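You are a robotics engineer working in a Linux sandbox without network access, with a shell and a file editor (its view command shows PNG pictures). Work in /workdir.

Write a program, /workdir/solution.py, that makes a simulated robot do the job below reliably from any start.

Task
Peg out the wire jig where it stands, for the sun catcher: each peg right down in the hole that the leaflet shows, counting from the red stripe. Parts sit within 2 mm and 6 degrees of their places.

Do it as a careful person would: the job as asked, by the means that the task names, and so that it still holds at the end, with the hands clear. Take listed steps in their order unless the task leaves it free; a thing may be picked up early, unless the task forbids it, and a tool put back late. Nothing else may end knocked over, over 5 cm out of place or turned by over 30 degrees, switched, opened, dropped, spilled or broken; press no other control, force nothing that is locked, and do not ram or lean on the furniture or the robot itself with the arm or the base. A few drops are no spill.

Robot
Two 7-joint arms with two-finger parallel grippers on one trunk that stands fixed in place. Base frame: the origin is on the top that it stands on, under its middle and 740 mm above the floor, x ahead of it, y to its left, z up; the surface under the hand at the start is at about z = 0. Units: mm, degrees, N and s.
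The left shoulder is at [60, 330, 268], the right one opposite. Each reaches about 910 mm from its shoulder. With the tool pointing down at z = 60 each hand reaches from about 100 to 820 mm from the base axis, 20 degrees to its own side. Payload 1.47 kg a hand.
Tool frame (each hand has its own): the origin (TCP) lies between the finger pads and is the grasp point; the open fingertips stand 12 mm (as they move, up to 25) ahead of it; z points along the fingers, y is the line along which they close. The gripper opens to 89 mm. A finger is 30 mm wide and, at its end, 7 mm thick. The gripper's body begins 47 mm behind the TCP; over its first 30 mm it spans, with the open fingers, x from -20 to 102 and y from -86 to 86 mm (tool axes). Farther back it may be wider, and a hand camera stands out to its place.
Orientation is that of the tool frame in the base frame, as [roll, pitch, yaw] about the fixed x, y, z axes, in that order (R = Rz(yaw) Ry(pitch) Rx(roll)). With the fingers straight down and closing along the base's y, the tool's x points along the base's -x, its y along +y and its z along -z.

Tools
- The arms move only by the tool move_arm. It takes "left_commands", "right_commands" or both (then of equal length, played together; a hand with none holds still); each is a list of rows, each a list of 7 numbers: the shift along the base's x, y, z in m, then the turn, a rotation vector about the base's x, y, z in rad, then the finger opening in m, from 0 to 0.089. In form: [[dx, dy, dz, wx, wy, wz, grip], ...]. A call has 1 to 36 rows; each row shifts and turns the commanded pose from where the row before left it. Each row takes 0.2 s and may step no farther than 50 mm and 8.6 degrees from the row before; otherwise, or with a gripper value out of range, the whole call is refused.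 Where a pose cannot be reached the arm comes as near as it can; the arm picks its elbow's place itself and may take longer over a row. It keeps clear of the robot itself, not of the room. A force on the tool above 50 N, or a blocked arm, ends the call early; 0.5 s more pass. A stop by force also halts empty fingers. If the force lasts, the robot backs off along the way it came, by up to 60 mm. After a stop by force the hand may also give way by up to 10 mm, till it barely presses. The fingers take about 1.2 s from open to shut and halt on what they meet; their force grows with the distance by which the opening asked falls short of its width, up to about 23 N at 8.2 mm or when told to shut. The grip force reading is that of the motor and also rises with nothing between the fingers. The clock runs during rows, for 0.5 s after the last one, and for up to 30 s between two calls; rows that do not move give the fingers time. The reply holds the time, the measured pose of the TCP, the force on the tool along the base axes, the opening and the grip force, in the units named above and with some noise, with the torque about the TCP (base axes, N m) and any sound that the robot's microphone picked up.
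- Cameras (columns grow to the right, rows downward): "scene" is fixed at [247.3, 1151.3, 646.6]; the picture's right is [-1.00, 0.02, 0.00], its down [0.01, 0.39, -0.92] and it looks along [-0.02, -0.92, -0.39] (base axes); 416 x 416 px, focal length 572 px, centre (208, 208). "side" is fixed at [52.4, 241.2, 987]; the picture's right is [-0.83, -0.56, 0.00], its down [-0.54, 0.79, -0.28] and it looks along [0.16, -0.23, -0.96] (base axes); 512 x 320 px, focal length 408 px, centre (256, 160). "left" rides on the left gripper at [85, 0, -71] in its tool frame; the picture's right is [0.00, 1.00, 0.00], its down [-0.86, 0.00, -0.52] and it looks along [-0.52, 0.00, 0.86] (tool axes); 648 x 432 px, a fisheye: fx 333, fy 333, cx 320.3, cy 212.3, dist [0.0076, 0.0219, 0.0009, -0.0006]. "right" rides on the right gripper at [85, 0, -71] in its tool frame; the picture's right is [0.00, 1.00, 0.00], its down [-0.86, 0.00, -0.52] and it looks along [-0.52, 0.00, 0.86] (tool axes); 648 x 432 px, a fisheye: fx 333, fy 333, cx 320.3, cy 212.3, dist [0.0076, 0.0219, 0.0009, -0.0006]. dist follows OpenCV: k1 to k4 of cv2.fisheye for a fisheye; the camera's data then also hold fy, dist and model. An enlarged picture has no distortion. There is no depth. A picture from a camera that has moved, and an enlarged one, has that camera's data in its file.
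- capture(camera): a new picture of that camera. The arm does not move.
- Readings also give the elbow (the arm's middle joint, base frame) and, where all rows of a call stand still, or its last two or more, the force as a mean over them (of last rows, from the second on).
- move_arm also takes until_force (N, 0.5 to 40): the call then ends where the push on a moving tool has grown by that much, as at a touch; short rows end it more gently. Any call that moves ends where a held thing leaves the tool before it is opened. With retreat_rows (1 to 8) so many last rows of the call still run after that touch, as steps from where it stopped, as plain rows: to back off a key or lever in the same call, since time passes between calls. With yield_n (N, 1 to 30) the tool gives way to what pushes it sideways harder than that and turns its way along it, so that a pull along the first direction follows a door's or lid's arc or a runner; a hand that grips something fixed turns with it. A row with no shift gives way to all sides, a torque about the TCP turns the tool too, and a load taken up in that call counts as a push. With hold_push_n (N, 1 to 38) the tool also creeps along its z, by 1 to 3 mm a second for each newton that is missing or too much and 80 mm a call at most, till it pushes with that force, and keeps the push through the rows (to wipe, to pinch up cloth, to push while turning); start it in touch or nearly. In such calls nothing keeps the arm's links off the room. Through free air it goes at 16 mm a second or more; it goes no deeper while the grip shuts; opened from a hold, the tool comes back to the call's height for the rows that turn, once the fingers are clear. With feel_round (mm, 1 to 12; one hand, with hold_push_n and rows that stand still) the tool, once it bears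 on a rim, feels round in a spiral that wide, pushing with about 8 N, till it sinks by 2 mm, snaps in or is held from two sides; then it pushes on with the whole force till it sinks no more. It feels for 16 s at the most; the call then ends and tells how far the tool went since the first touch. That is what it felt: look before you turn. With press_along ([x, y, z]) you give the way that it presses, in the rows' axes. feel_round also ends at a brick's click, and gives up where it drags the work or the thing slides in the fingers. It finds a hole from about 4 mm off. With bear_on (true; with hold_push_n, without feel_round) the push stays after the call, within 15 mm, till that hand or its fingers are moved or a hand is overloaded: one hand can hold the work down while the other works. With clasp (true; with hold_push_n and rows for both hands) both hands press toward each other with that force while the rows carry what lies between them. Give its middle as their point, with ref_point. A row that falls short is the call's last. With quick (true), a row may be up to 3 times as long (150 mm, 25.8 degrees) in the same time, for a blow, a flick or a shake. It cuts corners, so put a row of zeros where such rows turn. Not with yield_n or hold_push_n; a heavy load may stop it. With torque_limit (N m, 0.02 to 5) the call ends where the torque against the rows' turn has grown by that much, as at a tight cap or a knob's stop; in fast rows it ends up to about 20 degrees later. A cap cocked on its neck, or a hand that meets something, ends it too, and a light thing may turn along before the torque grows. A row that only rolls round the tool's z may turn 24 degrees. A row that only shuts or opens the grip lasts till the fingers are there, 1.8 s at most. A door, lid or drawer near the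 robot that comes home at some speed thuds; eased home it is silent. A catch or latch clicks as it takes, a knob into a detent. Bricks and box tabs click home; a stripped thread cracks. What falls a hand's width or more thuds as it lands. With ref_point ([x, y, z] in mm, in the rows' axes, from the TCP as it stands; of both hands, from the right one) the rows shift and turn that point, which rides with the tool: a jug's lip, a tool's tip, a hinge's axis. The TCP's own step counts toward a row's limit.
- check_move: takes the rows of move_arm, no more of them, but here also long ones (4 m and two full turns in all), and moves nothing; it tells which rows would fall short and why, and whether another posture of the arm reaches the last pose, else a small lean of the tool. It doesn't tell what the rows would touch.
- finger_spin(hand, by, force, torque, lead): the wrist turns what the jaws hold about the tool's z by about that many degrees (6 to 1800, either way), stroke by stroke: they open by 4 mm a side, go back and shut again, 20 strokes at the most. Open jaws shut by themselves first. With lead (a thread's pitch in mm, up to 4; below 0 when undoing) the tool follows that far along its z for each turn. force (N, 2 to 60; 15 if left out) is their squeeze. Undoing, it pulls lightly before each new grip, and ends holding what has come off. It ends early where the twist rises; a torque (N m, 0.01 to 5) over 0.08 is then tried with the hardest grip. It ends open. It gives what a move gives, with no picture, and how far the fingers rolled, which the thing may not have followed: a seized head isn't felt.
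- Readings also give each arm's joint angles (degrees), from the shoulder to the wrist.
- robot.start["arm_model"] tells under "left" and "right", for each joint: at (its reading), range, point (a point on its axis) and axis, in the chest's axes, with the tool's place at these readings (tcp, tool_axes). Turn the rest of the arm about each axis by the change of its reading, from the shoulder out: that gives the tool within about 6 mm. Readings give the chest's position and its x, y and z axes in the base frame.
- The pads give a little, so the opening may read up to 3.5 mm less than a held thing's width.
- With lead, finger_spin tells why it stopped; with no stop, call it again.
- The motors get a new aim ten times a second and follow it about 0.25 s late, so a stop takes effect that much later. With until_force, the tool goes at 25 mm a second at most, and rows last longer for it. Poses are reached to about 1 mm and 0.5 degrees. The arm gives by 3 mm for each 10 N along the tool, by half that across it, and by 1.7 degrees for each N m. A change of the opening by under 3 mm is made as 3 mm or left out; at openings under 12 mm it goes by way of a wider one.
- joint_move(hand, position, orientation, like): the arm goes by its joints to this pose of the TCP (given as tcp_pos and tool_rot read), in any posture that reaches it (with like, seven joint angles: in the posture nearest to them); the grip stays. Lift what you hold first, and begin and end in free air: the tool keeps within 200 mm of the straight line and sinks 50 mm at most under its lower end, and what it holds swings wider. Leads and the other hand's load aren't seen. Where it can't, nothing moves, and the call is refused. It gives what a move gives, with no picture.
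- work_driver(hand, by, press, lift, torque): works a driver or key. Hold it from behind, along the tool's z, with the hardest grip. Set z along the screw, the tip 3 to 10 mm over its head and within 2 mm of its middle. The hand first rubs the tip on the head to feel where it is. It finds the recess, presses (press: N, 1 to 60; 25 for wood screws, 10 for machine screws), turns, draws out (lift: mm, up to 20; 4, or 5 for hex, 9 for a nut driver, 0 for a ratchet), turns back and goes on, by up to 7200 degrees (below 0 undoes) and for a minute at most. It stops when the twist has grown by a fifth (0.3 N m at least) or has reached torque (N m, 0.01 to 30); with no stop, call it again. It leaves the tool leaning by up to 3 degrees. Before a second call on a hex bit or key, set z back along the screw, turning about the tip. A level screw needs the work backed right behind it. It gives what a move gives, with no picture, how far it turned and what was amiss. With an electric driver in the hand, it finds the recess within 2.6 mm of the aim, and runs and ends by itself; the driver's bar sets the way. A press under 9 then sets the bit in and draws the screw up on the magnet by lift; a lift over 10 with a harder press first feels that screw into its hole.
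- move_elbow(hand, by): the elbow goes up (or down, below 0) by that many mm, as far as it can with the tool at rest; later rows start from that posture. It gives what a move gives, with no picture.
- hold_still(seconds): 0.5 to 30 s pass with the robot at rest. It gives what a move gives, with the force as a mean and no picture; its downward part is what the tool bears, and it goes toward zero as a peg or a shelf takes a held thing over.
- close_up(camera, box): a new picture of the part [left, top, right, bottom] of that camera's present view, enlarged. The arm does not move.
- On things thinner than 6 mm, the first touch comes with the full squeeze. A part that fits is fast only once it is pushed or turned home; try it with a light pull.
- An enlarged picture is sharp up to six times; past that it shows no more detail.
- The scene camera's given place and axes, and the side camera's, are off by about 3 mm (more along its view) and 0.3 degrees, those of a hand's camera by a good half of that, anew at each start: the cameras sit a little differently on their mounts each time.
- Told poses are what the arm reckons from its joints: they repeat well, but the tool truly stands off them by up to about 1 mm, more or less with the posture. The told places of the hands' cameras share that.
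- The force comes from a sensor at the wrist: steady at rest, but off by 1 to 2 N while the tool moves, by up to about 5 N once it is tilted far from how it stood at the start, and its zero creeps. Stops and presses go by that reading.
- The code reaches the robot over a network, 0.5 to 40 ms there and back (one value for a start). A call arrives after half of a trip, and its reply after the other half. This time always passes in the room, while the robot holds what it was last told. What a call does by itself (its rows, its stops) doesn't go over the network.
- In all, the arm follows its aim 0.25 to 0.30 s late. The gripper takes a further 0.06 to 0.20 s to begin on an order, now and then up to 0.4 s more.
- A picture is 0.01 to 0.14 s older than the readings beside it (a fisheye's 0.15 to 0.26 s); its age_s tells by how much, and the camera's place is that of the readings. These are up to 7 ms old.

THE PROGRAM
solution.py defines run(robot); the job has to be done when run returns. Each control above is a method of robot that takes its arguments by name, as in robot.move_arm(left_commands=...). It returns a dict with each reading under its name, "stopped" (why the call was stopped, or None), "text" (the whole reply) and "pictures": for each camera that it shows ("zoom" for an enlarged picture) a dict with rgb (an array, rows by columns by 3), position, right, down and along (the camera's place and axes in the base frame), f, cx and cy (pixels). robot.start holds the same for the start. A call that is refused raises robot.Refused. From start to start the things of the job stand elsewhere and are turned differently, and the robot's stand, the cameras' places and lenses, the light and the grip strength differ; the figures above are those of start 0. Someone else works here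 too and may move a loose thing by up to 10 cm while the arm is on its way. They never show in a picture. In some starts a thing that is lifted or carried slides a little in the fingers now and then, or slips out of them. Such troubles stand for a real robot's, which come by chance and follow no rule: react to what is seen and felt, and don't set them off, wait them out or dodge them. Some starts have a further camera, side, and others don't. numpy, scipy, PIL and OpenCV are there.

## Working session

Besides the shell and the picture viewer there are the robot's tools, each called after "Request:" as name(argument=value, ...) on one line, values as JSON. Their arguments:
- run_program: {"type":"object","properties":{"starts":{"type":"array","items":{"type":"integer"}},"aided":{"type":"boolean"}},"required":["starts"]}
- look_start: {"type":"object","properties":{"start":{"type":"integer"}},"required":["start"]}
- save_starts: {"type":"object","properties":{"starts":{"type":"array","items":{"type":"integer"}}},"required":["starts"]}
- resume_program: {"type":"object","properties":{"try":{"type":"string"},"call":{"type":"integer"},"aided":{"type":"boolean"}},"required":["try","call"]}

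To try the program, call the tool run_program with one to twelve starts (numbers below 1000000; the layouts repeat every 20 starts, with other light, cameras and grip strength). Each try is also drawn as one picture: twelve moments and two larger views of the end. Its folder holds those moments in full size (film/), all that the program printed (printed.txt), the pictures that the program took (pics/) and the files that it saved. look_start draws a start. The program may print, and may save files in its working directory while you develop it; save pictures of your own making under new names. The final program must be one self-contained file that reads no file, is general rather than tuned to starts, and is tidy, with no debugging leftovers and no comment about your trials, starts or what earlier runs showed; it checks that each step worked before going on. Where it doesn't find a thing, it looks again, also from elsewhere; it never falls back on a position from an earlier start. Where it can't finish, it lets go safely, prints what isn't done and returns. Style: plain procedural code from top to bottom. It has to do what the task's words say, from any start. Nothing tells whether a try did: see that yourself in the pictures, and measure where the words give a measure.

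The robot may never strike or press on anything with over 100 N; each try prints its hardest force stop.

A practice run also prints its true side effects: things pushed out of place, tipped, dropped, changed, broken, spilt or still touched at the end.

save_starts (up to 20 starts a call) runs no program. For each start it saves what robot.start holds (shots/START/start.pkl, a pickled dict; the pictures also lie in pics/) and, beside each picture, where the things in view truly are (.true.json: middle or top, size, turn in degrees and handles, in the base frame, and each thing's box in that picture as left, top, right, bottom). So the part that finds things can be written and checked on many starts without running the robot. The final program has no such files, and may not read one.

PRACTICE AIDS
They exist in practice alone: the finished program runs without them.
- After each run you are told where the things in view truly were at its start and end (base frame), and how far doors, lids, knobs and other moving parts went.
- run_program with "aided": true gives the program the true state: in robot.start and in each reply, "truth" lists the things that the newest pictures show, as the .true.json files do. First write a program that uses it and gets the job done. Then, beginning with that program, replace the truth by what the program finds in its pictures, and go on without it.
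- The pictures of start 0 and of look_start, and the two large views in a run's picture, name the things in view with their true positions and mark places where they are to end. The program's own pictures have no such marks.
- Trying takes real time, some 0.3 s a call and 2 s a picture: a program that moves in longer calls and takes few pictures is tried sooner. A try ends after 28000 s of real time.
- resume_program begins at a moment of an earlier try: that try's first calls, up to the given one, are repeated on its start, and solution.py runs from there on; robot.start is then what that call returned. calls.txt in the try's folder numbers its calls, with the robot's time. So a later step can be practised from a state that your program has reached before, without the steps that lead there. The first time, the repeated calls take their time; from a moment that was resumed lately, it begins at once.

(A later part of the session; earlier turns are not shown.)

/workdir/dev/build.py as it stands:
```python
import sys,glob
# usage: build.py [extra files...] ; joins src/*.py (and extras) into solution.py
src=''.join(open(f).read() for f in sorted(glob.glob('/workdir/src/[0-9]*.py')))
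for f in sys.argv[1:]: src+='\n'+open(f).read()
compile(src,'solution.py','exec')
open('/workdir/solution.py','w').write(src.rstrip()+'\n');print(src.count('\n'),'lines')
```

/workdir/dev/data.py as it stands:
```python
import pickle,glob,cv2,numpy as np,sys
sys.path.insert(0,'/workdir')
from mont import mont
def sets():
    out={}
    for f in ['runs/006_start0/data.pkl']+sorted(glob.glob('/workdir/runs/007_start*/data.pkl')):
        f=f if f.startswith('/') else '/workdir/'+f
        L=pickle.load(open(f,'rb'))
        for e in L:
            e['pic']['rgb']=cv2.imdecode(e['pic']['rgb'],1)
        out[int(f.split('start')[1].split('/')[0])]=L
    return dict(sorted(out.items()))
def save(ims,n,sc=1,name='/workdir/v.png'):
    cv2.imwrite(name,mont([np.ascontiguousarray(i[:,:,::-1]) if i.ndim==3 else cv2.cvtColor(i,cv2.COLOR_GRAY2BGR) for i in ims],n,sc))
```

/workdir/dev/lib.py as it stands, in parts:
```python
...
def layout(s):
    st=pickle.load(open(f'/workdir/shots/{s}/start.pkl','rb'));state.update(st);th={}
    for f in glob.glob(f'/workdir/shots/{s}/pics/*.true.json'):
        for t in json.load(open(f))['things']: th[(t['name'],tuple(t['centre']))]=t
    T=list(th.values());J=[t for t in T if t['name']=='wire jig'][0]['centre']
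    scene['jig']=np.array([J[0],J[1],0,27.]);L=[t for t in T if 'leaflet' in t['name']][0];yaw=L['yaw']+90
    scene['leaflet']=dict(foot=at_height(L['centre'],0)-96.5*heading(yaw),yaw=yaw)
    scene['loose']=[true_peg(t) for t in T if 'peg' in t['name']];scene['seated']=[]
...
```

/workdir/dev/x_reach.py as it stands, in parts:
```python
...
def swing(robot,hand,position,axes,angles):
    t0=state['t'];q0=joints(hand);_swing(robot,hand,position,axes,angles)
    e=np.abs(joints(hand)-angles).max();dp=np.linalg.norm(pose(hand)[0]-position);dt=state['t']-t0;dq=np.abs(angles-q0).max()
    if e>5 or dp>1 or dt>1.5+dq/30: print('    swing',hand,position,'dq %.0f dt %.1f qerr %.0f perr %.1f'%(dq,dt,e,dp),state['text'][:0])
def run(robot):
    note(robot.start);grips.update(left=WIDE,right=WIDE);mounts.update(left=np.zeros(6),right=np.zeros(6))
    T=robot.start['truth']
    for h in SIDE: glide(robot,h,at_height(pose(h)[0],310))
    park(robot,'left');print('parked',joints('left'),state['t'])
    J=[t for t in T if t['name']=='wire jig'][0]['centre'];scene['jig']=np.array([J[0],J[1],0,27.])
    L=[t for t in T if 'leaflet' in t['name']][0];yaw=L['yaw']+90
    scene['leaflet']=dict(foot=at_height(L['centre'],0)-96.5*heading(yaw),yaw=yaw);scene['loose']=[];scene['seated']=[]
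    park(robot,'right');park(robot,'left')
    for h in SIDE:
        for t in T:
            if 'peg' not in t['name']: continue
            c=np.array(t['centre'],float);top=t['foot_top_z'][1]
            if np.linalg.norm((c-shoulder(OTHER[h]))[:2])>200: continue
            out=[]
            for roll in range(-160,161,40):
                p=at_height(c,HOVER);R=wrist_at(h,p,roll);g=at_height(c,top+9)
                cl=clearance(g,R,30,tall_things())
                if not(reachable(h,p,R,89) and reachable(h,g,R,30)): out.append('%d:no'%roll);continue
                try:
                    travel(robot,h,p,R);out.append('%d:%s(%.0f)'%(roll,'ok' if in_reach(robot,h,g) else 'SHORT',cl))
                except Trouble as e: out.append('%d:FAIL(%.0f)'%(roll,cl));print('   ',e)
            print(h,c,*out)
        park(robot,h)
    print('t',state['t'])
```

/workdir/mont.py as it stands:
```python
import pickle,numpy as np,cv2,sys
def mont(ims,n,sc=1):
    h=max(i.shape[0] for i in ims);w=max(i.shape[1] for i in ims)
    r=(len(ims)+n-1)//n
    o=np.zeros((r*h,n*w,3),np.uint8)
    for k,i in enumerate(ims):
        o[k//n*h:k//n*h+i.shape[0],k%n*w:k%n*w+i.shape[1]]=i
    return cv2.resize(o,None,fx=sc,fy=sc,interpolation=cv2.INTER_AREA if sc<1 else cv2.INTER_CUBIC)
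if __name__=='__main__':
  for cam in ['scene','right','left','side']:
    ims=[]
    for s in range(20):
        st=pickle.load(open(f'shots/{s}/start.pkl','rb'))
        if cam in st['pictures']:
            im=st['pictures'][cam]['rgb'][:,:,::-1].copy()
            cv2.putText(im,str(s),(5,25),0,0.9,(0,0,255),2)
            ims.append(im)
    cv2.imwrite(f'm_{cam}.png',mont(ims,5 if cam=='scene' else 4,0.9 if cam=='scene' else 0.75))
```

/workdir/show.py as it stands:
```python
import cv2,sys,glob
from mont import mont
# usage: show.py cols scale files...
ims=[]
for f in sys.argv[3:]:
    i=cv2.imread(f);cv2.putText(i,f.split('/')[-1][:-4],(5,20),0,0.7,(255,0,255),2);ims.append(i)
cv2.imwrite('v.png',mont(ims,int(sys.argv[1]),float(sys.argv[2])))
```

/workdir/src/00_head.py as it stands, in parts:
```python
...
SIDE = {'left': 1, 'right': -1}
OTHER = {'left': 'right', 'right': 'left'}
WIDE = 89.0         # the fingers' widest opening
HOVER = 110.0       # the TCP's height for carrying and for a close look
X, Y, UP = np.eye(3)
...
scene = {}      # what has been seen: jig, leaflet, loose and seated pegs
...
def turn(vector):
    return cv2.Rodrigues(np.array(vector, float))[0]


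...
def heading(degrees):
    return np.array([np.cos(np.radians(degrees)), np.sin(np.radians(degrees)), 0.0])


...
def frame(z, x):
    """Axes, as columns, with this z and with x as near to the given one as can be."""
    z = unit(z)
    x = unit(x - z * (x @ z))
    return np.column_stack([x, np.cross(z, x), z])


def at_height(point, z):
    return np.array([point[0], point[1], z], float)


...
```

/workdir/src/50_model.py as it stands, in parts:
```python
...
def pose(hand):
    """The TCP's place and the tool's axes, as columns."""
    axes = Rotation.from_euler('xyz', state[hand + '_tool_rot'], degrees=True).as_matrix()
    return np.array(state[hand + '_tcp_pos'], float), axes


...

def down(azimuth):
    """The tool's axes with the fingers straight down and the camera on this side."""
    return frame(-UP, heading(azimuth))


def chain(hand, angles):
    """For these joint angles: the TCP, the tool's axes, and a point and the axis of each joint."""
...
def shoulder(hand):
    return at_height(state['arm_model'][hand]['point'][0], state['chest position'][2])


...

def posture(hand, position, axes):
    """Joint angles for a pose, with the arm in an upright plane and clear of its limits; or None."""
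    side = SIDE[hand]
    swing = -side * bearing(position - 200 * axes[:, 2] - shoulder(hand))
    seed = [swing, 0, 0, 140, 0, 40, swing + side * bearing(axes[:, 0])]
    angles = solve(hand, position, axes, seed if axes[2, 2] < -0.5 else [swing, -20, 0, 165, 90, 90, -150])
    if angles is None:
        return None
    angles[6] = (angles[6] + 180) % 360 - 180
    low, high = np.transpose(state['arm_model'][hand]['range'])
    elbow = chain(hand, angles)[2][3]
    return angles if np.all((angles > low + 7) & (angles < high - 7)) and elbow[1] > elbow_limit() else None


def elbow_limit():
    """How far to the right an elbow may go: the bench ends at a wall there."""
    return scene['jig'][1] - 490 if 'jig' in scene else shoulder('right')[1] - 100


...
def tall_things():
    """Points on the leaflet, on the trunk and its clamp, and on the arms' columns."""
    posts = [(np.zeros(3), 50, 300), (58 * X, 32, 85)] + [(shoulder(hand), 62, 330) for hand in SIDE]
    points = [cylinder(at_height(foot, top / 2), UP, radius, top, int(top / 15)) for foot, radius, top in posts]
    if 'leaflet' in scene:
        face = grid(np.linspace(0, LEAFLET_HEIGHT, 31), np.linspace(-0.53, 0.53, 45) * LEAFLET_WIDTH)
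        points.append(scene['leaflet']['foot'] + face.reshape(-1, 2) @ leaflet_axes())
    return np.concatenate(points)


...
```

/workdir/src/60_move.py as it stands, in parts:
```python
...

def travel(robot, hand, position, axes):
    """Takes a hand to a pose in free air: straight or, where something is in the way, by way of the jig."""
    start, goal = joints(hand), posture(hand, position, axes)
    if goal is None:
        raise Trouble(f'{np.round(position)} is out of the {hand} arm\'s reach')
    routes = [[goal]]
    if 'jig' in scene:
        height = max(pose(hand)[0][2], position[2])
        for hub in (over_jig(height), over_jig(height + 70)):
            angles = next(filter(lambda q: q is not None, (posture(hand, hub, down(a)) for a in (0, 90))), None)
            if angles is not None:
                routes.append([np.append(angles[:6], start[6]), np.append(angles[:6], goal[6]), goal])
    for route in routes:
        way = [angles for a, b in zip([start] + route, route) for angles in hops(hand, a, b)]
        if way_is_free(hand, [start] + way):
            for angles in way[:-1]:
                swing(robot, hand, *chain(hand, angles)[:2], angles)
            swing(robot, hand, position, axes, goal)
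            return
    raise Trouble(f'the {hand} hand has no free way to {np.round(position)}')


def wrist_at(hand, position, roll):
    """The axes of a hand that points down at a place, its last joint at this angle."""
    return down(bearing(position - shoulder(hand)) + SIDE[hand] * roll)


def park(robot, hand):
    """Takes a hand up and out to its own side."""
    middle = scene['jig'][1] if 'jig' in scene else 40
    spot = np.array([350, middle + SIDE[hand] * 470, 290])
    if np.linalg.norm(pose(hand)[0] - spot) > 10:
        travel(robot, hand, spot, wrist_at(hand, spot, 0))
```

Request:
run_program(starts=[5,10,7,16], aided=true)

```text
start 5: the program ran to its end; ended at 82 s after 82 calls; force stops 0; side effects: none; picture: runs/008_start5/film.png
truly, at the start (base frame, mm): large blue peg middle [250.0, 202.0, 28.0], turned -109.0 degrees; large blue peg middle [158.0, -160.0, 30.0], turned -90.0 degrees; medium red peg middle [145.0, 181.0, 28.0], turned 62.0 degrees; medium red peg middle [236.0, -125.0, 28.0], turned 168.0 degrees; small gold peg middle [83.0, 140.0, 28.0], turned -7.0 degrees; small gold peg middle [207.0, 159.0, 28.0], turned 84.0 degrees; small gold peg middle [118.0, -179.0, 30.0], turned 8.0 degrees; small gold peg middle [178.0, -124.0, 28.0], turned 87.0 degrees; jig leaflet middle [410.0, -29.0, 133.0], turned -89.0 degrees; green thread cone middle [555.0, 420.0, 38.0], turned 90.0 degrees; orange thread cone middle [540.0, 363.0, 38.0], turned 90.0 degrees; ribbon reel middle [530.0, 505.0, 11.0], turned 90.0 degrees; beeswax cake middle [435.0, 510.0, 7.0], turned 90.0 degrees; blue thread cone middle [557.0, 305.0, 38.0], turned 90.0 degrees; wire jig middle [180.0, -15.0, 19.0], turned -90.0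 degrees; green project board middle [180.0, -15.0, 13.0], turned -90.0 degrees
truly, at the end (base frame, mm): large blue peg middle [250.0, 202.0, 28.0], turned -109.0 degrees; large blue peg middle [158.0, -160.0, 30.0], turned -90.0 degrees; medium red peg middle [145.0, 181.0, 28.0], turned 62.0 degrees; medium red peg middle [236.0, -125.0, 28.0], turned 168.0 degrees; small gold peg middle [207.0, 159.0, 28.0], turned 84.0 degrees; small gold peg middle [118.0, -179.0, 30.0], turned 8.0 degrees; steel bench block middle [430.0, -560.0, 10.0], turned 98.0 degrees; beeswax cake middle [435.0, 510.0, 7.0], turned 90.0 degrees; silver wire reel middle [530.0, -480.0, 15.0], turned 90.0 degrees; green thread cone middle [555.0, 420.0, 38.0], turned 90.0 degrees; orange thread cone middle [540.0, 363.0, 38.0], turned 90.0 degrees; ribbon reel middle [530.0, 505.0, 11.0], turned 90.0 degrees; copper wire reel middle [540.0, -565.0, 15.0], turned 90.0 degrees; brass wire reel middle [545.0, -395.0, 15.0], turned 90.0 degrees; blue thread cone middle [557.0, 305.0, 38.0], turned 90.0 degrees
parked [-30.6 -26.9  -0.9 132.3  -0.6  74.6   0.5] 5.2
    swing right [ 360.3 -357.1  295. ] dq 29 dt 1.3 qerr 1 perr 1.1 
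    swing right [ 350. -485.  290.] dq 29 dt 1.3 qerr 0 perr 1.1 
left [ 158. -160.   30.] -160:ok(64) -120:ok(62) -80:ok(31) -40:ok(30) 0:ok(33) 40:ok(66) 80:ok(68) 120:ok(79) 160:ok(66)
    the left arm cannot go to [ 118. -179.  110.]: it found no way there; nothing moved
    the left arm cannot go to [ 118. -179.  110.]: it found no way there; nothing moved
    the left arm cannot go to [ 118. -179.  110.]: it found no way there; nothing moved
    the left arm cannot go to [ 118. -179.  110.]: it found no way there; nothing moved
    the left arm cannot go to [ 118. -179.  110.]: it found no way there; nothing moved
    the left arm cannot go to [ 118. -179.  110.]: it found no way there; nothing moved
    the left arm cannot go to [ 118. -179.  110.]: it found no way there; nothing moved
left [ 118. -179.   30.] -160:FAIL(33) -120:FAIL(33) -80:FAIL(21) -40:no 0:no 40:FAIL(31) 80:FAIL(30) 120:FAIL(37) 160:FAIL(54)
    swing right [170.6  97.5 132.5] dq 26 dt 1.4 qerr 6 perr 0.7 
    the right arm cannot go to [145. 181. 110.]: it found no way there; nothing moved
    the right arm cannot go to [145. 181. 110.]: it found no way there; nothing moved
    the right arm cannot go to [145. 181. 110.]: it found no way there; nothing moved
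    the right arm cannot go to [145. 181. 110.]: it found no way there; nothing moved
    the right arm cannot go to [145. 181. 110.]: it found no way there; nothing moved
    the right arm cannot go to [145. 181. 110.]: it found no way there; nothing moved
right [145. 181.  28.] -160:FAIL(43) -120:FAIL(41) -80:no -40:no 0:no 40:FAIL(41) 80:FAIL(43) 120:FAIL(54) 160:FAIL(56)
    the right arm cannot go to [ 83. 140. 110.]: it found no way there; nothing moved
    swing right [ 83. 140. 110.] dq 41 dt 1.5 qerr 5 perr 0.9 
right [ 83. 140.  28.] -160:no -120:no -80:ok(43) -40:ok(18) 0:ok(23) 40:ok(42) 80:FAIL(41) 120:ok(41) 160:ok(26)
t 82.1

start 10: the program ran to its end; ended at 71 s after 69 calls; force stops 0; side effects: none; picture: runs/008_start10/film.png
truly, at the start (base frame, mm): large blue peg middle [304.0, 131.0, 28.0], turned 118.0 degrees; large blue peg middle [208.0, -210.0, 30.0], turned -90.0 degrees; medium red peg middle [208.0, 80.0, 30.0], turned -90.0 degrees; medium red peg middle [271.0, -172.0, 28.0], turned -170.0 degrees; small gold peg middle [159.0, 159.0, 17.0], turned 72.0 degrees; small gold peg middle [253.0, 80.0, 30.0], turned -90.0 degrees; small gold peg middle [118.0, -222.0, 17.0], turned 28.0 degrees; small gold peg middle [253.0, -210.0, 30.0], turned -90.0 degrees; jig leaflet middle [483.0, -54.0, 133.0], turned -96.0 degrees; blue thread cone middle [607.0, 255.0, 38.0], turned 90.0 degrees; orange thread cone middle [590.0, 313.0, 38.0], turned 90.0 degrees; green thread cone middle [605.0, 370.0, 38.0], turned 90.0 degrees; wire jig middle [230.0, -65.0, 19.0], turned -90.0 degrees; green project board middle [230.0, -65.0, 13.0], turned -90.0 degrees; beeswax cake middle [485.0, 460.0, 7.0], turned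 90.0 degrees; ribbon reel middle [580.0, 455.0, 11.0], turned 90.0 degrees
truly, at the end (base frame, mm): large blue peg middle [304.0, 131.0, 28.0], turned 118.0 degrees; large blue peg middle [208.0, -210.0, 30.0], turned -90.0 degrees; medium red peg middle [208.0, 80.0, 30.0], turned -90.0 degrees; medium red peg middle [271.0, -172.0, 28.0], turned -170.0 degrees; small gold peg middle [159.0, 159.0, 17.0], turned 72.0 degrees; small gold peg middle [253.0, 80.0, 30.0], turned -90.0 degrees; small gold peg middle [118.0, -222.0, 17.0], turned 28.0 degrees; small gold peg middle [253.0, -210.0, 30.0], turned -90.0 degrees; beeswax cake middle [485.0, 460.0, 7.0], turned 90.0 degrees; steel bench block middle [480.0, -610.0, 10.0], turned 98.0 degrees; silver wire reel middle [580.0, -530.0, 15.0], turned 90.0 degrees; orange thread cone middle [590.0, 313.0, 38.0], turned 90.0 degrees; ribbon reel middle [580.0, 455.0, 11.0], turned 90.0 degrees; green thread cone middle [605.0, 370.0, 38.0], turned 90.0 degrees; copper wire reel middle [590.0, -615.0, 15.0], turned 90.0 degrees; brass wire reel middle [595.0, -445.0, 15.0], turned 90.0 degrees
parked [-30.8 -27.1  -0.9 132.5  -0.3  74.4   0.2] 6.3
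left [ 208. -210.   30.] -160:ok(61) -120:ok(47) -80:ok(19) -40:ok(16) 0:ok(60) 40:ok(59) 80:ok(65) 120:ok(82) 160:ok(62)
left [ 118. -222.   17.] -160:no -120:no -80:no -40:no 0:no 40:no 80:no 120:no 160:no
right [159. 159.  17.] -160:ok(53) -120:ok(54) -80:ok(32) -40:ok(32) 0:ok(35) 40:ok(67) 80:ok(70) 120:ok(81) 160:ok(56)
t 70.8

start 7: the program ran to its end; ended at 35 s after 30 calls; force stops 0; side effects: none; picture: runs/008_start7/film.png
truly, at the start (base frame, mm): large blue peg middle [368.0, 247.0, 28.0], turned 138.0 degrees; large blue peg middle [258.0, -110.0, 30.0], turned -90.0 degrees; medium red peg middle [282.0, 259.0, 17.0], turned -173.0 degrees; medium red peg middle [384.0, -135.0, 17.0], turned -73.0 degrees; small gold peg middle [201.0, 261.0, 17.0], turned -163.0 degrees; small gold peg middle [302.0, 277.0, 6.0], turned -167.0 degrees; small gold peg middle [176.0, -117.0, 17.0], turned 139.0 degrees; small gold peg middle [303.0, -110.0, 30.0], turned -90.0 degrees; jig leaflet middle [513.0, -48.0, 133.0], turned -90.0 degrees; beeswax cake middle [535.0, 560.0, 7.0], turned 90.0 degrees; wire jig middle [280.0, 35.0, 19.0], turned -90.0 degrees; green project board middle [280.0, 35.0, 13.0], turned -90.0 degrees; orange thread cone middle [640.0, 413.0, 38.0], turned 90.0 degrees; green thread cone middle [655.0, 470.0, 38.0], turned 90.0 degrees; ribbon reel middle [630.0, 555.0, 11.0], turned 90.0 degrees; blue thread cone middle [657.0, 355.0, 38.0], turned 90.0 degrees
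truly, at the end (base frame, mm): large blue peg middle [368.0, 247.0, 28.0], turned 138.0 degrees; large blue peg middle [258.0, -110.0, 30.0], turned -90.0 degrees; medium red peg middle [282.0, 259.0, 17.0], turned -173.0 degrees; medium red peg middle [384.0, -135.0, 17.0], turned -73.0 degrees; small gold peg middle [201.0, 261.0, 17.0], turned -163.0 degrees; small gold peg middle [302.0, 277.0, 6.0], turned -167.0 degrees; small gold peg middle [176.0, -117.0, 17.0], turned 139.0 degrees; small gold peg middle [303.0, -110.0, 30.0], turned -90.0 degrees; steel bench block middle [530.0, -510.0, 10.0], turned 98.0 degrees; beeswax cake middle [535.0, 560.0, 7.0], turned 90.0 degrees; silver wire reel middle [630.0, -430.0, 15.0], turned 90.0 degrees; ribbon reel middle [630.0, 555.0, 11.0], turned 90.0 degrees; orange thread cone middle [640.0, 413.0, 38.0], turned 90.0 degrees; green thread cone middle [655.0, 470.0, 38.0], turned 90.0 degrees; copper wire reel middle [640.0, -515.0, 15.0], turned 90.0 degrees; brass wire reel middle [645.0, -345.0, 15.0], turned 90.0 degrees
parked [-30.2 -27.   -1.4 132.4  -0.6  74.4   0.7] 5.6
    swing right [238.2  87.  154.9] dq 15 dt 1.2 qerr 7 perr 0.6 
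right [201. 261.  17.] -160:no -120:no -80:no -40:no 0:no 40:ok(28) 80:ok(39) 120:ok(43) 160:ok(30)
    swing right [ 294.3 -174.   222.4] dq 24 dt 1.2 qerr 2 perr 1.1 
t 34.8

start 16: the program ran to its end; ended at 39 s after 35 calls; force stops 0; side effects: none; picture: runs/008_start16/film.png
truly, at the start (base frame, mm): large blue peg middle [349.0, 198.0, 28.0], turned -123.0 degrees; large blue peg middle [258.0, -160.0, 30.0], turned -90.0 degrees; medium red peg middle [257.0, 104.0, 28.0], turned -135.0 degrees; medium red peg middle [348.0, -160.0, 30.0], turned -90.0 degrees; small gold peg middle [166.0, 197.0, 17.0], turned -110.0 degrees; small gold peg middle [292.0, 194.0, 28.0], turned -60.0 degrees; small gold peg middle [213.0, -160.0, 30.0], turned -90.0 degrees; small gold peg middle [303.0, -160.0, 30.0], turned -90.0 degrees; orange thread cone middle [640.0, 363.0, 38.0], turned 90.0 degrees; green thread cone middle [655.0, 420.0, 38.0], turned 90.0 degrees; beeswax cake middle [535.0, 510.0, 7.0], turned 90.0 degrees; blue thread cone middle [657.0, 305.0, 38.0], turned 90.0 degrees; ribbon reel middle [630.0, 505.0, 11.0], turned 90.0 degrees; jig leaflet middle [528.0, 18.0, 133.0], turned -97.0 degrees; wire jig middle [280.0, -15.0, 19.0], turned -90.0 degrees; green project board middle [280.0, -15.0, 13.0], turned -90.0 degrees
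truly, at the end (base frame, mm): large blue peg middle [349.0, 198.0, 28.0], turned -123.0 degrees; large blue peg middle [258.0, -160.0, 30.0], turned -90.0 degrees; medium red peg middle [257.0, 104.0, 28.0], turned -135.0 degrees; medium red peg middle [348.0, -160.0, 30.0], turned -90.0 degrees; small gold peg middle [166.0, 197.0, 17.0], turned -110.0 degrees; small gold peg middle [292.0, 194.0, 28.0], turned -60.0 degrees; small gold peg middle [213.0, -160.0, 30.0], turned -90.0 degrees; small gold peg middle [303.0, -160.0, 30.0], turned -90.0 degrees; steel bench block middle [530.0, -560.0, 10.0], turned 98.0 degrees; beeswax cake middle [535.0, 510.0, 7.0], turned 90.0 degrees; silver wire reel middle [630.0, -480.0, 15.0], turned 90.0 degrees; ribbon reel middle [630.0, 505.0, 11.0], turned 90.0 degrees; orange thread cone middle [640.0, 363.0, 38.0], turned 90.0 degrees; green thread cone middle [655.0, 420.0, 38.0], turned 90.0 degrees; copper wire reel middle [640.0, -565.0, 15.0], turned 90.0 degrees; brass wire reel middle [645.0, -395.0, 15.0], turned 90.0 degrees
parked [-30.8 -26.9  -0.8 132.3  -0.5  74.6   0.3] 9.0
    swing right [188.9 111.6 132.5] dq 26 dt 1.3 qerr 7 perr 0.4 
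    the right arm cannot go to [166. 197. 110.]: it found no way there; nothing moved
    the right arm cannot go to [166. 197. 110.]: it found no way there; nothing moved
    the right arm cannot go to [166. 197. 110.]: it found no way there; nothing moved
    the right arm cannot go to [166. 197. 110.]: it found no way there; nothing moved
    the right arm cannot go to [166. 197. 110.]: it found no way there; nothing moved
    the right arm cannot go to [166. 197. 110.]: it found no way there; nothing moved
right [166. 197.  17.] -160:FAIL(39) -120:FAIL(38) -80:no -40:no 0:FAIL(24) 40:FAIL(41) 80:ok(41) 120:FAIL(61) 160:FAIL(46)
t 38.8
```

```bash
cd /workdir && ls runs/008_start5/film runs/008_start16/film | head -40; python show.py 3 1.0 $(ls runs/008_start5/film/*.png | sed -n '4p;7p;10p') $(ls runs/008_start7/film/*.png | sed -n '8p;9p') $(ls runs/008_start10/film/*.png | sed -n '5p')
```

```text
runs/008_start16/film:
00_0s.png
01_6s.png
02_6s.png
03_12s.png
04_17s.png
05_17s.png
06_23s.png
07_23s.png
08_30s.png
09_35s.png
10_35s.png
11_39s.png

runs/008_start5/film:
00_0s.png
01_5s.png
02_16s.png
03_21s.png
04_27s.png
05_33s.png
06_48s.png
07_53s.png
08_58s.png
09_64s.png
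10_77s.png
11_82s.png
```

View /workdir/v.png

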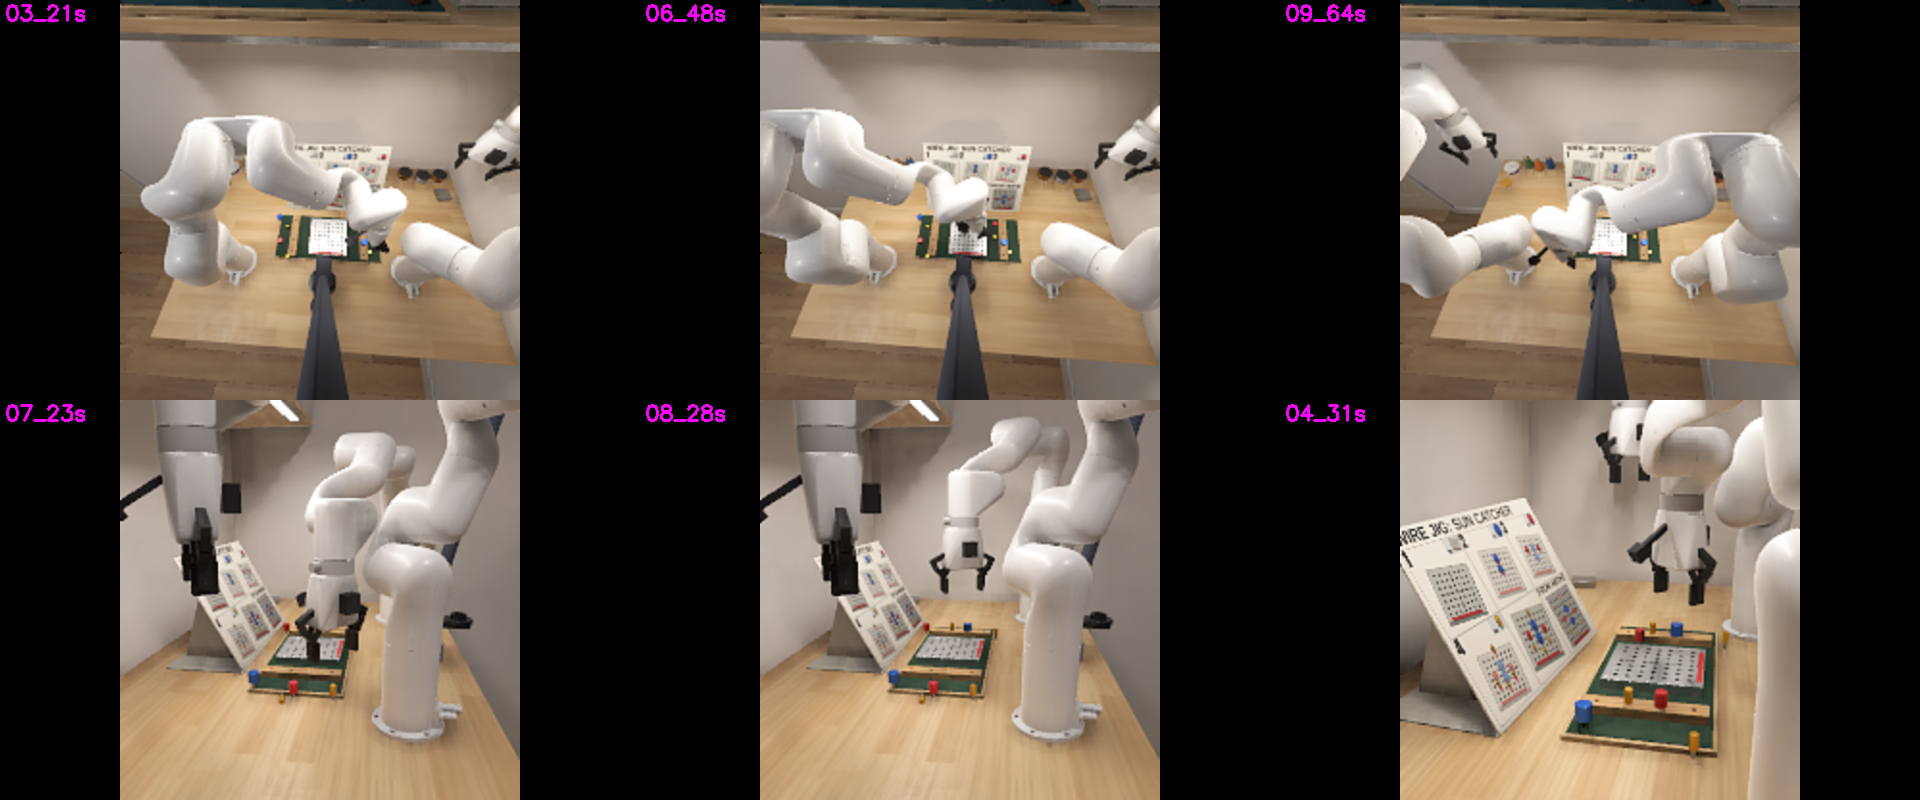

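```bash
cd /workdir && python - <<'E'
s=open('src/50_model.py').read()
s=s.replace('''def down(azimuth):
    """The tool's axes with the fingers straight down and the camera on this side."""
    return frame(-UP, heading(azimuth))''','''def down(azimuth, lean=0):
    """The tool's axes with the fingers down and the camera on this side; a lean above 0 raises the camera."""
    return frame(-UP, heading(azimuth)) @ turn(np.radians(lean) * Y)''')
s=s.replace('''def posture(hand, position, axes):
    """Joint angles for a pose, with the arm in an upright plane and clear of its limits; or None."""''','''def posture(hand, position, axes, twist=0):
    """Joint angles for a pose, clear of their limits, the upper arm twisted by this much; or None."""''')
s=s.replace("seed = [swing, 0, 0, 140,","seed = [swing - twist, 0, twist, 140,")
s=s.replace("(shoulder(hand), 62, 330)","(shoulder(hand), 55, 330)")
open('src/50_model.py','w').write(s)
s=open('src/60_move.py').read()
s=s.replace("def travel(robot, hand, position, axes):","def travel(robot, hand, position, axes, twist=0):").replace("posture(hand, position, axes)\n    if goal","posture(hand, position, axes, twist)\n    if goal")
s=s.replace('''    """Takes a hand up and out to its own side."""''','''    """Takes a hand up and out to its own side, the bulge of its shoulder turned away from the work."""''')
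s=s.replace("np.array([350, middle + SIDE[hand] * 470, 290])","np.array([460, middle + SIDE[hand] * 470, 290])").replace("wrist_at(hand, spot, 0))","wrist_at(hand, spot, -120), -85)")
open('src/60_move.py','w').write(s)
s=open('dev/x_reach.py').read()
s=s.replace("for roll in range(-160,161,40):","for lean,roll in [(0,r) for r in range(-160,161,40)]+([(l,r) for l in(-15,15) for r in range(-160,161,40)] if np.linalg.norm((c-shoulder(OTHER[h]))[:2])<140 else []):")
s=s.replace("p=at_height(c,HOVER);R=wrist_at(h,p,roll);g=at_height(c,top+9)","g=at_height(c,top+9);R=wrist_at(h,g,roll)@turn(np.radians(lean)*Y);p=g-R[:,2]*(HOVER-g[2])")
s=s.replace(";print('   ',e)","").replace(">200: continue",">192: continue").replace("if e>5 or dp>1 or","if e>8 or dp>1.5 or")
open('dev/x_reach.py','w').write(s)
E
python - <<'E'
import sys;sys.path.insert(0,'dev')
from lib import *
for s in (2,5,11):
    layout(s)
    for h in SIDE:
        spot=np.array([460,scene['jig'][1]+SIDE[h]*470,290]);q=posture(h,spot,wrist_at(h,spot,-120),-85);print(s,h,q,None if q is None else chain(h,q)[2][3],wrist_at(h,spot,-120)[:,0])
print(down(0,15))
E
python dev/build.py dev/x_reach.py
```

```text
2 left None None [-0.01 -1.    0.  ]
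2 right None None [-0.38  0.93  0.  ]
5 left None None [-0.22 -0.98  0.  ]
5 right None None [-0.15  0.99  0.  ]
11 left None None [-0.45 -0.9   0.  ]
11 right None None [0.04 1.   0.  ]
[[ 0.97  0.    0.26]
 [ 0.   -1.    0.  ]
 [ 0.26  0.   -0.97]]
733 lines
```

```bash
cd /workdir && python - <<'E'
import sys;sys.path.insert(0,'dev')
from lib import *
for tw,x,z in ((-55,450,280),(-60,470,260),(-65,470,220),(-50,420,280)):
  for s in (2,5,11):
    layout(s)
    for h in SIDE:
        spot=np.array([x,scene['jig'][1]+SIDE[h]*470,z]);q=posture(h,spot,wrist_at(h,spot,-120),tw);print(tw,s,h,None if q is None else (q.round(),chain(h,q)[2][3].round()))
E
```

```text
-55 2 left (array([  29.,  -10.,  -55.,  114.,   -8.,   72., -113.]), array([ 64., 377., 562.]))
-55 2 right None
-55 5 left (array([  47.,  -25.,  -55.,  121.,  -21.,   75., -102.]), array([ 24., 432., 546.]))
-55 5 right (array([  42.,  -21.,  -55.,  120.,  -18.,   74., -105.]), array([  30., -415.,  552.]))
-55 11 left (array([ 65., -34., -55., 124., -28.,  78., -95.]), array([ 40., 473., 528.]))
-55 11 right (array([  23.,   -4.,  -55.,  111.,   -4.,   71., -117.]), array([  85., -366.,  562.]))
-60 2 left (array([  32.,   -3.,  -60.,  113.,   -3.,   68., -118.]), array([ 94., 362., 562.]))
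-60 2 right None
-60 5 left (array([  50.,  -20.,  -60.,  121.,  -18.,   70., -105.]), array([ 48., 415., 553.]))
-60 5 right (array([  45.,  -15.,  -60.,  119.,  -14.,   69., -108.]), array([  55., -399.,  558.]))
-60 11 left (array([ 67., -28., -60., 123., -25.,  73., -99.]), array([ 56., 454., 538.]))
-60 11 right (array([  27.,    3.,  -60.,  110.,    3.,   69., -122.]), array([ 116., -352.,  559.]))
-65 2 left (array([  36.,    0.,  -65.,  118.,    0.,   62., -120.]), array([108., 354., 561.]))
-65 2 right None
-65 5 left (array([  53.,  -18.,  -65.,  126.,  -19.,   64., -105.]), array([ 56., 415., 553.]))
-65 5 right (array([  48.,  -13.,  -65.,  124.,  -14.,   62., -109.]), array([  65., -397.,  558.]))
-65 11 left (array([ 70., -28., -65., 128., -28.,  67., -97.]), array([ 63., 459., 536.]))
-65 11 right (array([  31.,    7.,  -65.,  115.,    7.,   63., -125.]), array([ 133., -342.,  556.]))
-50 2 left (array([  24.,  -17.,  -50.,  119.,  -13.,   72., -109.]), array([ 29., 388., 558.]))
-50 2 right None
-50 5 left (array([ 43., -32., -50., 126., -25.,  77., -98.]), array([ -7., 446., 534.]))
-50 5 right (array([  37.,  -28.,  -50.,  124.,  -22.,   76., -101.]), array([  -3., -427.,  542.]))
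-50 11 left (array([ 61., -40., -50., 129., -30.,  81., -92.]), array([ 16., 493., 513.]))
-50 11 right (array([  19.,  -11.,  -50.,  116.,   -9.,   72., -112.]), array([  49., -376.,  562.]))
```

```bash
cd /workdir && python - <<'E'
import sys;sys.path.insert(0,'dev')
from lib import *
layout(11)
for h,tw,spot in (('right',-50,(470,-375,280)),('right',-50,(480,-375,260)),('right',-55,(480,-380,240)),('left',-70,(440,540,290)),('left',-80,(450,560,290)),('left',-60,(440,520,290))):
    spot=np.array(spot,float);q=posture(h,spot,wrist_at(h,spot,-120),tw);print(tw,h,spot,None if q is None else (q.round(),chain(h,q)[2][3].round()))
E
```

```text
-50 right [ 470. -375.  280.] (array([  51.,  -21.,  -50.,  121.,  -17.,   73., -106.]), array([  46., -412.,  554.]))
-50 right [ 480. -375.  260.] (array([  49.,  -16.,  -50.,  122.,  -13.,   69., -109.]), array([  57., -395.,  558.]))
-55 right [ 480. -380.  240.] (array([  53.,  -17.,  -55.,  125.,  -15.,   66., -108.]), array([  61., -401.,  557.]))
-70 left [440. 540. 290.] None
-80 left [450. 560. 290.] None
-60 left [440. 520. 290.] (array([  44.,  -24.,  -60.,  117.,  -21.,   76., -102.]), array([ 23., 428., 546.]))
```

```bash
cd /workdir && python - <<'E'
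s=open('src/60_move.py').read()
i=s.index("    middle = scene['jig'][1] if")
s=s[:i]+'''    spot = np.array(PARKING[hand], float)
    if np.linalg.norm(pose(hand)[0] - spot) > 10:
        travel(robot, hand, spot, wrist_at(hand, spot, -120), -52)

'''
open('src/60_move.py','w').write(s)
s=open('src/00_head.py').read()
s=s.replace("WIDE = 89.0 ","PARKING = {'left': (460, 520, 280), 'right': (480, -375, 260)}\nWIDE = 89.0 ")
open('src/00_head.py','w').write(s)
s=open('src/50_model.py').read()
s=s.replace("scene['jig'][1] - 490","scene['jig'][1] - 495")
open('src/50_model.py','w').write(s)
E
python dev/build.py dev/x_reach.py
```

```text
733 lines
```

Request:
run_program(starts=[5,10,16], aided=true)

```text
start 5: the program ran to its end; ended at 49 s after 39 calls; force stops 0; side effects: none; picture: runs/009_start5/film.png
truly, at the start (base frame, mm): large blue peg middle [250.0, 202.0, 28.0], turned -109.0 degrees; large blue peg middle [158.0, -160.0, 30.0], turned -90.0 degrees; medium red peg middle [145.0, 181.0, 28.0], turned 62.0 degrees; medium red peg middle [236.0, -125.0, 28.0], turned 168.0 degrees; small gold peg middle [83.0, 140.0, 28.0], turned -7.0 degrees; small gold peg middle [207.0, 159.0, 28.0], turned 84.0 degrees; small gold peg middle [118.0, -179.0, 30.0], turned 8.0 degrees; small gold peg middle [178.0, -124.0, 28.0], turned 87.0 degrees; jig leaflet middle [410.0, -29.0, 133.0], turned -89.0 degrees; green thread cone middle [555.0, 420.0, 38.0], turned 90.0 degrees; orange thread cone middle [540.0, 363.0, 38.0], turned 90.0 degrees; ribbon reel middle [530.0, 505.0, 11.0], turned 90.0 degrees; beeswax cake middle [435.0, 510.0, 7.0], turned 90.0 degrees; blue thread cone middle [557.0, 305.0, 38.0], turned 90.0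 degrees; wire jig middle [180.0, -15.0, 19.0], turned -90.0 degrees; green project board middle [180.0, -15.0, 13.0], turned -90.0 degrees
truly, at the end (base frame, mm): large blue peg middle [250.0, 202.0, 28.0], turned -109.0 degrees; large blue peg middle [158.0, -160.0, 30.0], turned -90.0 degrees; medium red peg middle [145.0, 181.0, 28.0], turned 62.0 degrees; medium red peg middle [236.0, -125.0, 28.0], turned 168.0 degrees; small gold peg middle [207.0, 159.0, 28.0], turned 84.0 degrees; brass wire reel middle [545.0, -395.0, 15.0], turned 90.0 degrees; silver wire reel middle [530.0, -480.0, 15.0], turned 90.0 degrees; beeswax cake middle [435.0, 510.0, 7.0], turned 90.0 degrees; ribbon reel middle [530.0, 505.0, 11.0], turned 90.0 degrees; green thread cone middle [555.0, 420.0, 38.0], turned 90.0 degrees; orange thread cone middle [540.0, 363.0, 38.0], turned 90.0 degrees; steel bench block middle [430.0, -560.0, 10.0], turned 98.0 degrees; copper wire reel middle [540.0, -565.0, 15.0], turned 90.0 degrees; blue thread cone middle [557.0, 305.0, 38.0], turned 90.0 degrees; jig leaflet middle [410.0, -29.0, 133.0], turned -89.0 degrees
parked [  29.   -10.9  -50.6  115.5   -8.5   71.7 -113.1] 8.2
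left [ 118. -179.   30.] -160:ok(40) -120:ok(40) -80:ok(28) -40:no 0:no 40:ok(38) 80:ok(37) 120:ok(44) 160:ok(59)
right [145. 181.  28.] -160:FAIL(50) -120:FAIL(48) -80:FAIL(18) -40:FAIL(13) 0:FAIL(15) 40:FAIL(47) 80:FAIL(50) 120:FAIL(61) 160:FAIL(63)
right [ 83. 140.  28.] -160:no -120:no -80:FAIL(43) -40:FAIL(25) 0:FAIL(30) 40:FAIL(49) 80:FAIL(41) 120:FAIL(41) 160:FAIL(26)
t 49.0

start 10: the program ran to its end; ended at 66 s after 55 calls; force stops 0; side effects: none; picture: runs/009_start10/film.png
truly, at the start (base frame, mm): large blue peg middle [304.0, 131.0, 28.0], turned 118.0 degrees; large blue peg middle [208.0, -210.0, 30.0], turned -90.0 degrees; medium red peg middle [208.0, 80.0, 30.0], turned -90.0 degrees; medium red peg middle [271.0, -172.0, 28.0], turned -170.0 degrees; small gold peg middle [159.0, 159.0, 17.0], turned 72.0 degrees; small gold peg middle [253.0, 80.0, 30.0], turned -90.0 degrees; small gold peg middle [118.0, -222.0, 17.0], turned 28.0 degrees; small gold peg middle [253.0, -210.0, 30.0], turned -90.0 degrees; jig leaflet middle [483.0, -54.0, 133.0], turned -96.0 degrees; blue thread cone middle [607.0, 255.0, 38.0], turned 90.0 degrees; orange thread cone middle [590.0, 313.0, 38.0], turned 90.0 degrees; green thread cone middle [605.0, 370.0, 38.0], turned 90.0 degrees; wire jig middle [230.0, -65.0, 19.0], turned -90.0 degrees; green project board middle [230.0, -65.0, 13.0], turned -90.0 degrees; beeswax cake middle [485.0, 460.0, 7.0], turned 90.0 degrees; ribbon reel middle [580.0, 455.0, 11.0], turned 90.0 degrees
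truly, at the end (base frame, mm): large blue peg middle [304.0, 131.0, 28.0], turned 118.0 degrees; large blue peg middle [208.0, -210.0, 30.0], turned -90.0 degrees; medium red peg middle [208.0, 80.0, 30.0], turned -90.0 degrees; medium red peg middle [271.0, -172.0, 28.0], turned -170.0 degrees; small gold peg middle [159.0, 159.0, 17.0], turned 72.0 degrees; small gold peg middle [253.0, 80.0, 30.0], turned -90.0 degrees; small gold peg middle [118.0, -222.0, 17.0], turned 28.0 degrees; small gold peg middle [253.0, -210.0, 30.0], turned -90.0 degrees; brass wire reel middle [595.0, -445.0, 15.0], turned 90.0 degrees; beeswax cake middle [485.0, 460.0, 7.0], turned 90.0 degrees; ribbon reel middle [580.0, 455.0, 11.0], turned 90.0 degrees; silver wire reel middle [580.0, -530.0, 15.0], turned 90.0 degrees; green thread cone middle [605.0, 370.0, 38.0], turned 90.0 degrees; steel bench block middle [480.0, -610.0, 10.0], turned 98.0 degrees; orange thread cone middle [590.0, 313.0, 38.0], turned 90.0 degrees; copper wire reel middle [590.0, -615.0, 15.0], turned 90.0 degrees
parked [  28.9  -10.9  -50.2  115.6   -8.9   71.6 -112.6] 5.3
left [ 208. -210.   30.] -160:ok(68) -120:ok(54) -80:ok(26) -40:ok(23) 0:ok(67) 40:ok(66) 80:ok(72) 120:ok(89) 160:ok(69)
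    swing left [230.1 -64.8 110.1] dq 308 dt 6.7 qerr 15 perr 0.7 
left [ 118. -222.   17.] -160:no -120:no -80:no -40:no 0:no 40:no 80:no 120:no 160:FAIL(19) -160:ok(16) -120:no -80:no -40:no 0:no 40:no 80:no 120:ok(34) 160:ok(42) -160:no -120:no -80:no -40:no 0:no 40:no 80:no 120:no 160:no
t 65.6

start 16: the program ran to its end; ended at 47 s after 35 calls; force stops 0; side effects: none; picture: runs/009_start16/film.png
truly, at the start (base frame, mm): large blue peg middle [349.0, 198.0, 28.0], turned -123.0 degrees; large blue peg middle [258.0, -160.0, 30.0], turned -90.0 degrees; medium red peg middle [257.0, 104.0, 28.0], turned -135.0 degrees; medium red peg middle [348.0, -160.0, 30.0], turned -90.0 degrees; small gold peg middle [166.0, 197.0, 17.0], turned -110.0 degrees; small gold peg middle [292.0, 194.0, 28.0], turned -60.0 degrees; small gold peg middle [213.0, -160.0, 30.0], turned -90.0 degrees; small gold peg middle [303.0, -160.0, 30.0], turned -90.0 degrees; orange thread cone middle [640.0, 363.0, 38.0], turned 90.0 degrees; green thread cone middle [655.0, 420.0, 38.0], turned 90.0 degrees; beeswax cake middle [535.0, 510.0, 7.0], turned 90.0 degrees; blue thread cone middle [657.0, 305.0, 38.0], turned 90.0 degrees; ribbon reel middle [630.0, 505.0, 11.0], turned 90.0 degrees; jig leaflet middle [528.0, 18.0, 133.0], turned -97.0 degrees; wire jig middle [280.0, -15.0, 19.0], turned -90.0 degrees; green project board middle [280.0, -15.0, 13.0], turned -90.0 degrees
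truly, at the end (base frame, mm): large blue peg middle [349.0, 198.0, 28.0], turned -123.0 degrees; large blue peg middle [258.0, -160.0, 30.0], turned -90.0 degrees; medium red peg middle [257.0, 104.0, 28.0], turned -135.0 degrees; medium red peg middle [348.0, -160.0, 30.0], turned -90.0 degrees; small gold peg middle [166.0, 197.0, 17.0], turned -110.0 degrees; small gold peg middle [292.0, 194.0, 28.0], turned -60.0 degrees; small gold peg middle [213.0, -160.0, 30.0], turned -90.0 degrees; small gold peg middle [303.0, -160.0, 30.0], turned -90.0 degrees; beeswax cake middle [535.0, 510.0, 7.0], turned 90.0 degrees; brass wire reel middle [645.0, -395.0, 15.0], turned 90.0 degrees; silver wire reel middle [630.0, -480.0, 15.0], turned 90.0 degrees; steel bench block middle [530.0, -560.0, 10.0], turned 98.0 degrees; ribbon reel middle [630.0, 505.0, 11.0], turned 90.0 degrees; green thread cone middle [655.0, 420.0, 38.0], turned 90.0 degrees; orange thread cone middle [640.0, 363.0, 38.0], turned 90.0 degrees; copper wire reel middle [640.0, -565.0, 15.0], turned 90.0 degrees
parked [  29.7  -10.9  -51.3  115.4   -8.8   71.9 -112.9] 10.1
right [166. 197.  17.] -160:ok(46) -120:ok(45) -80:no -40:no 0:ok(31) 40:ok(48) 80:ok(48) 120:ok(68) 160:ok(53)
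    swing right [244.8  53.6 146.7] dq 51 dt 1.8 qerr 11 perr 1.1 
t 47.4
```

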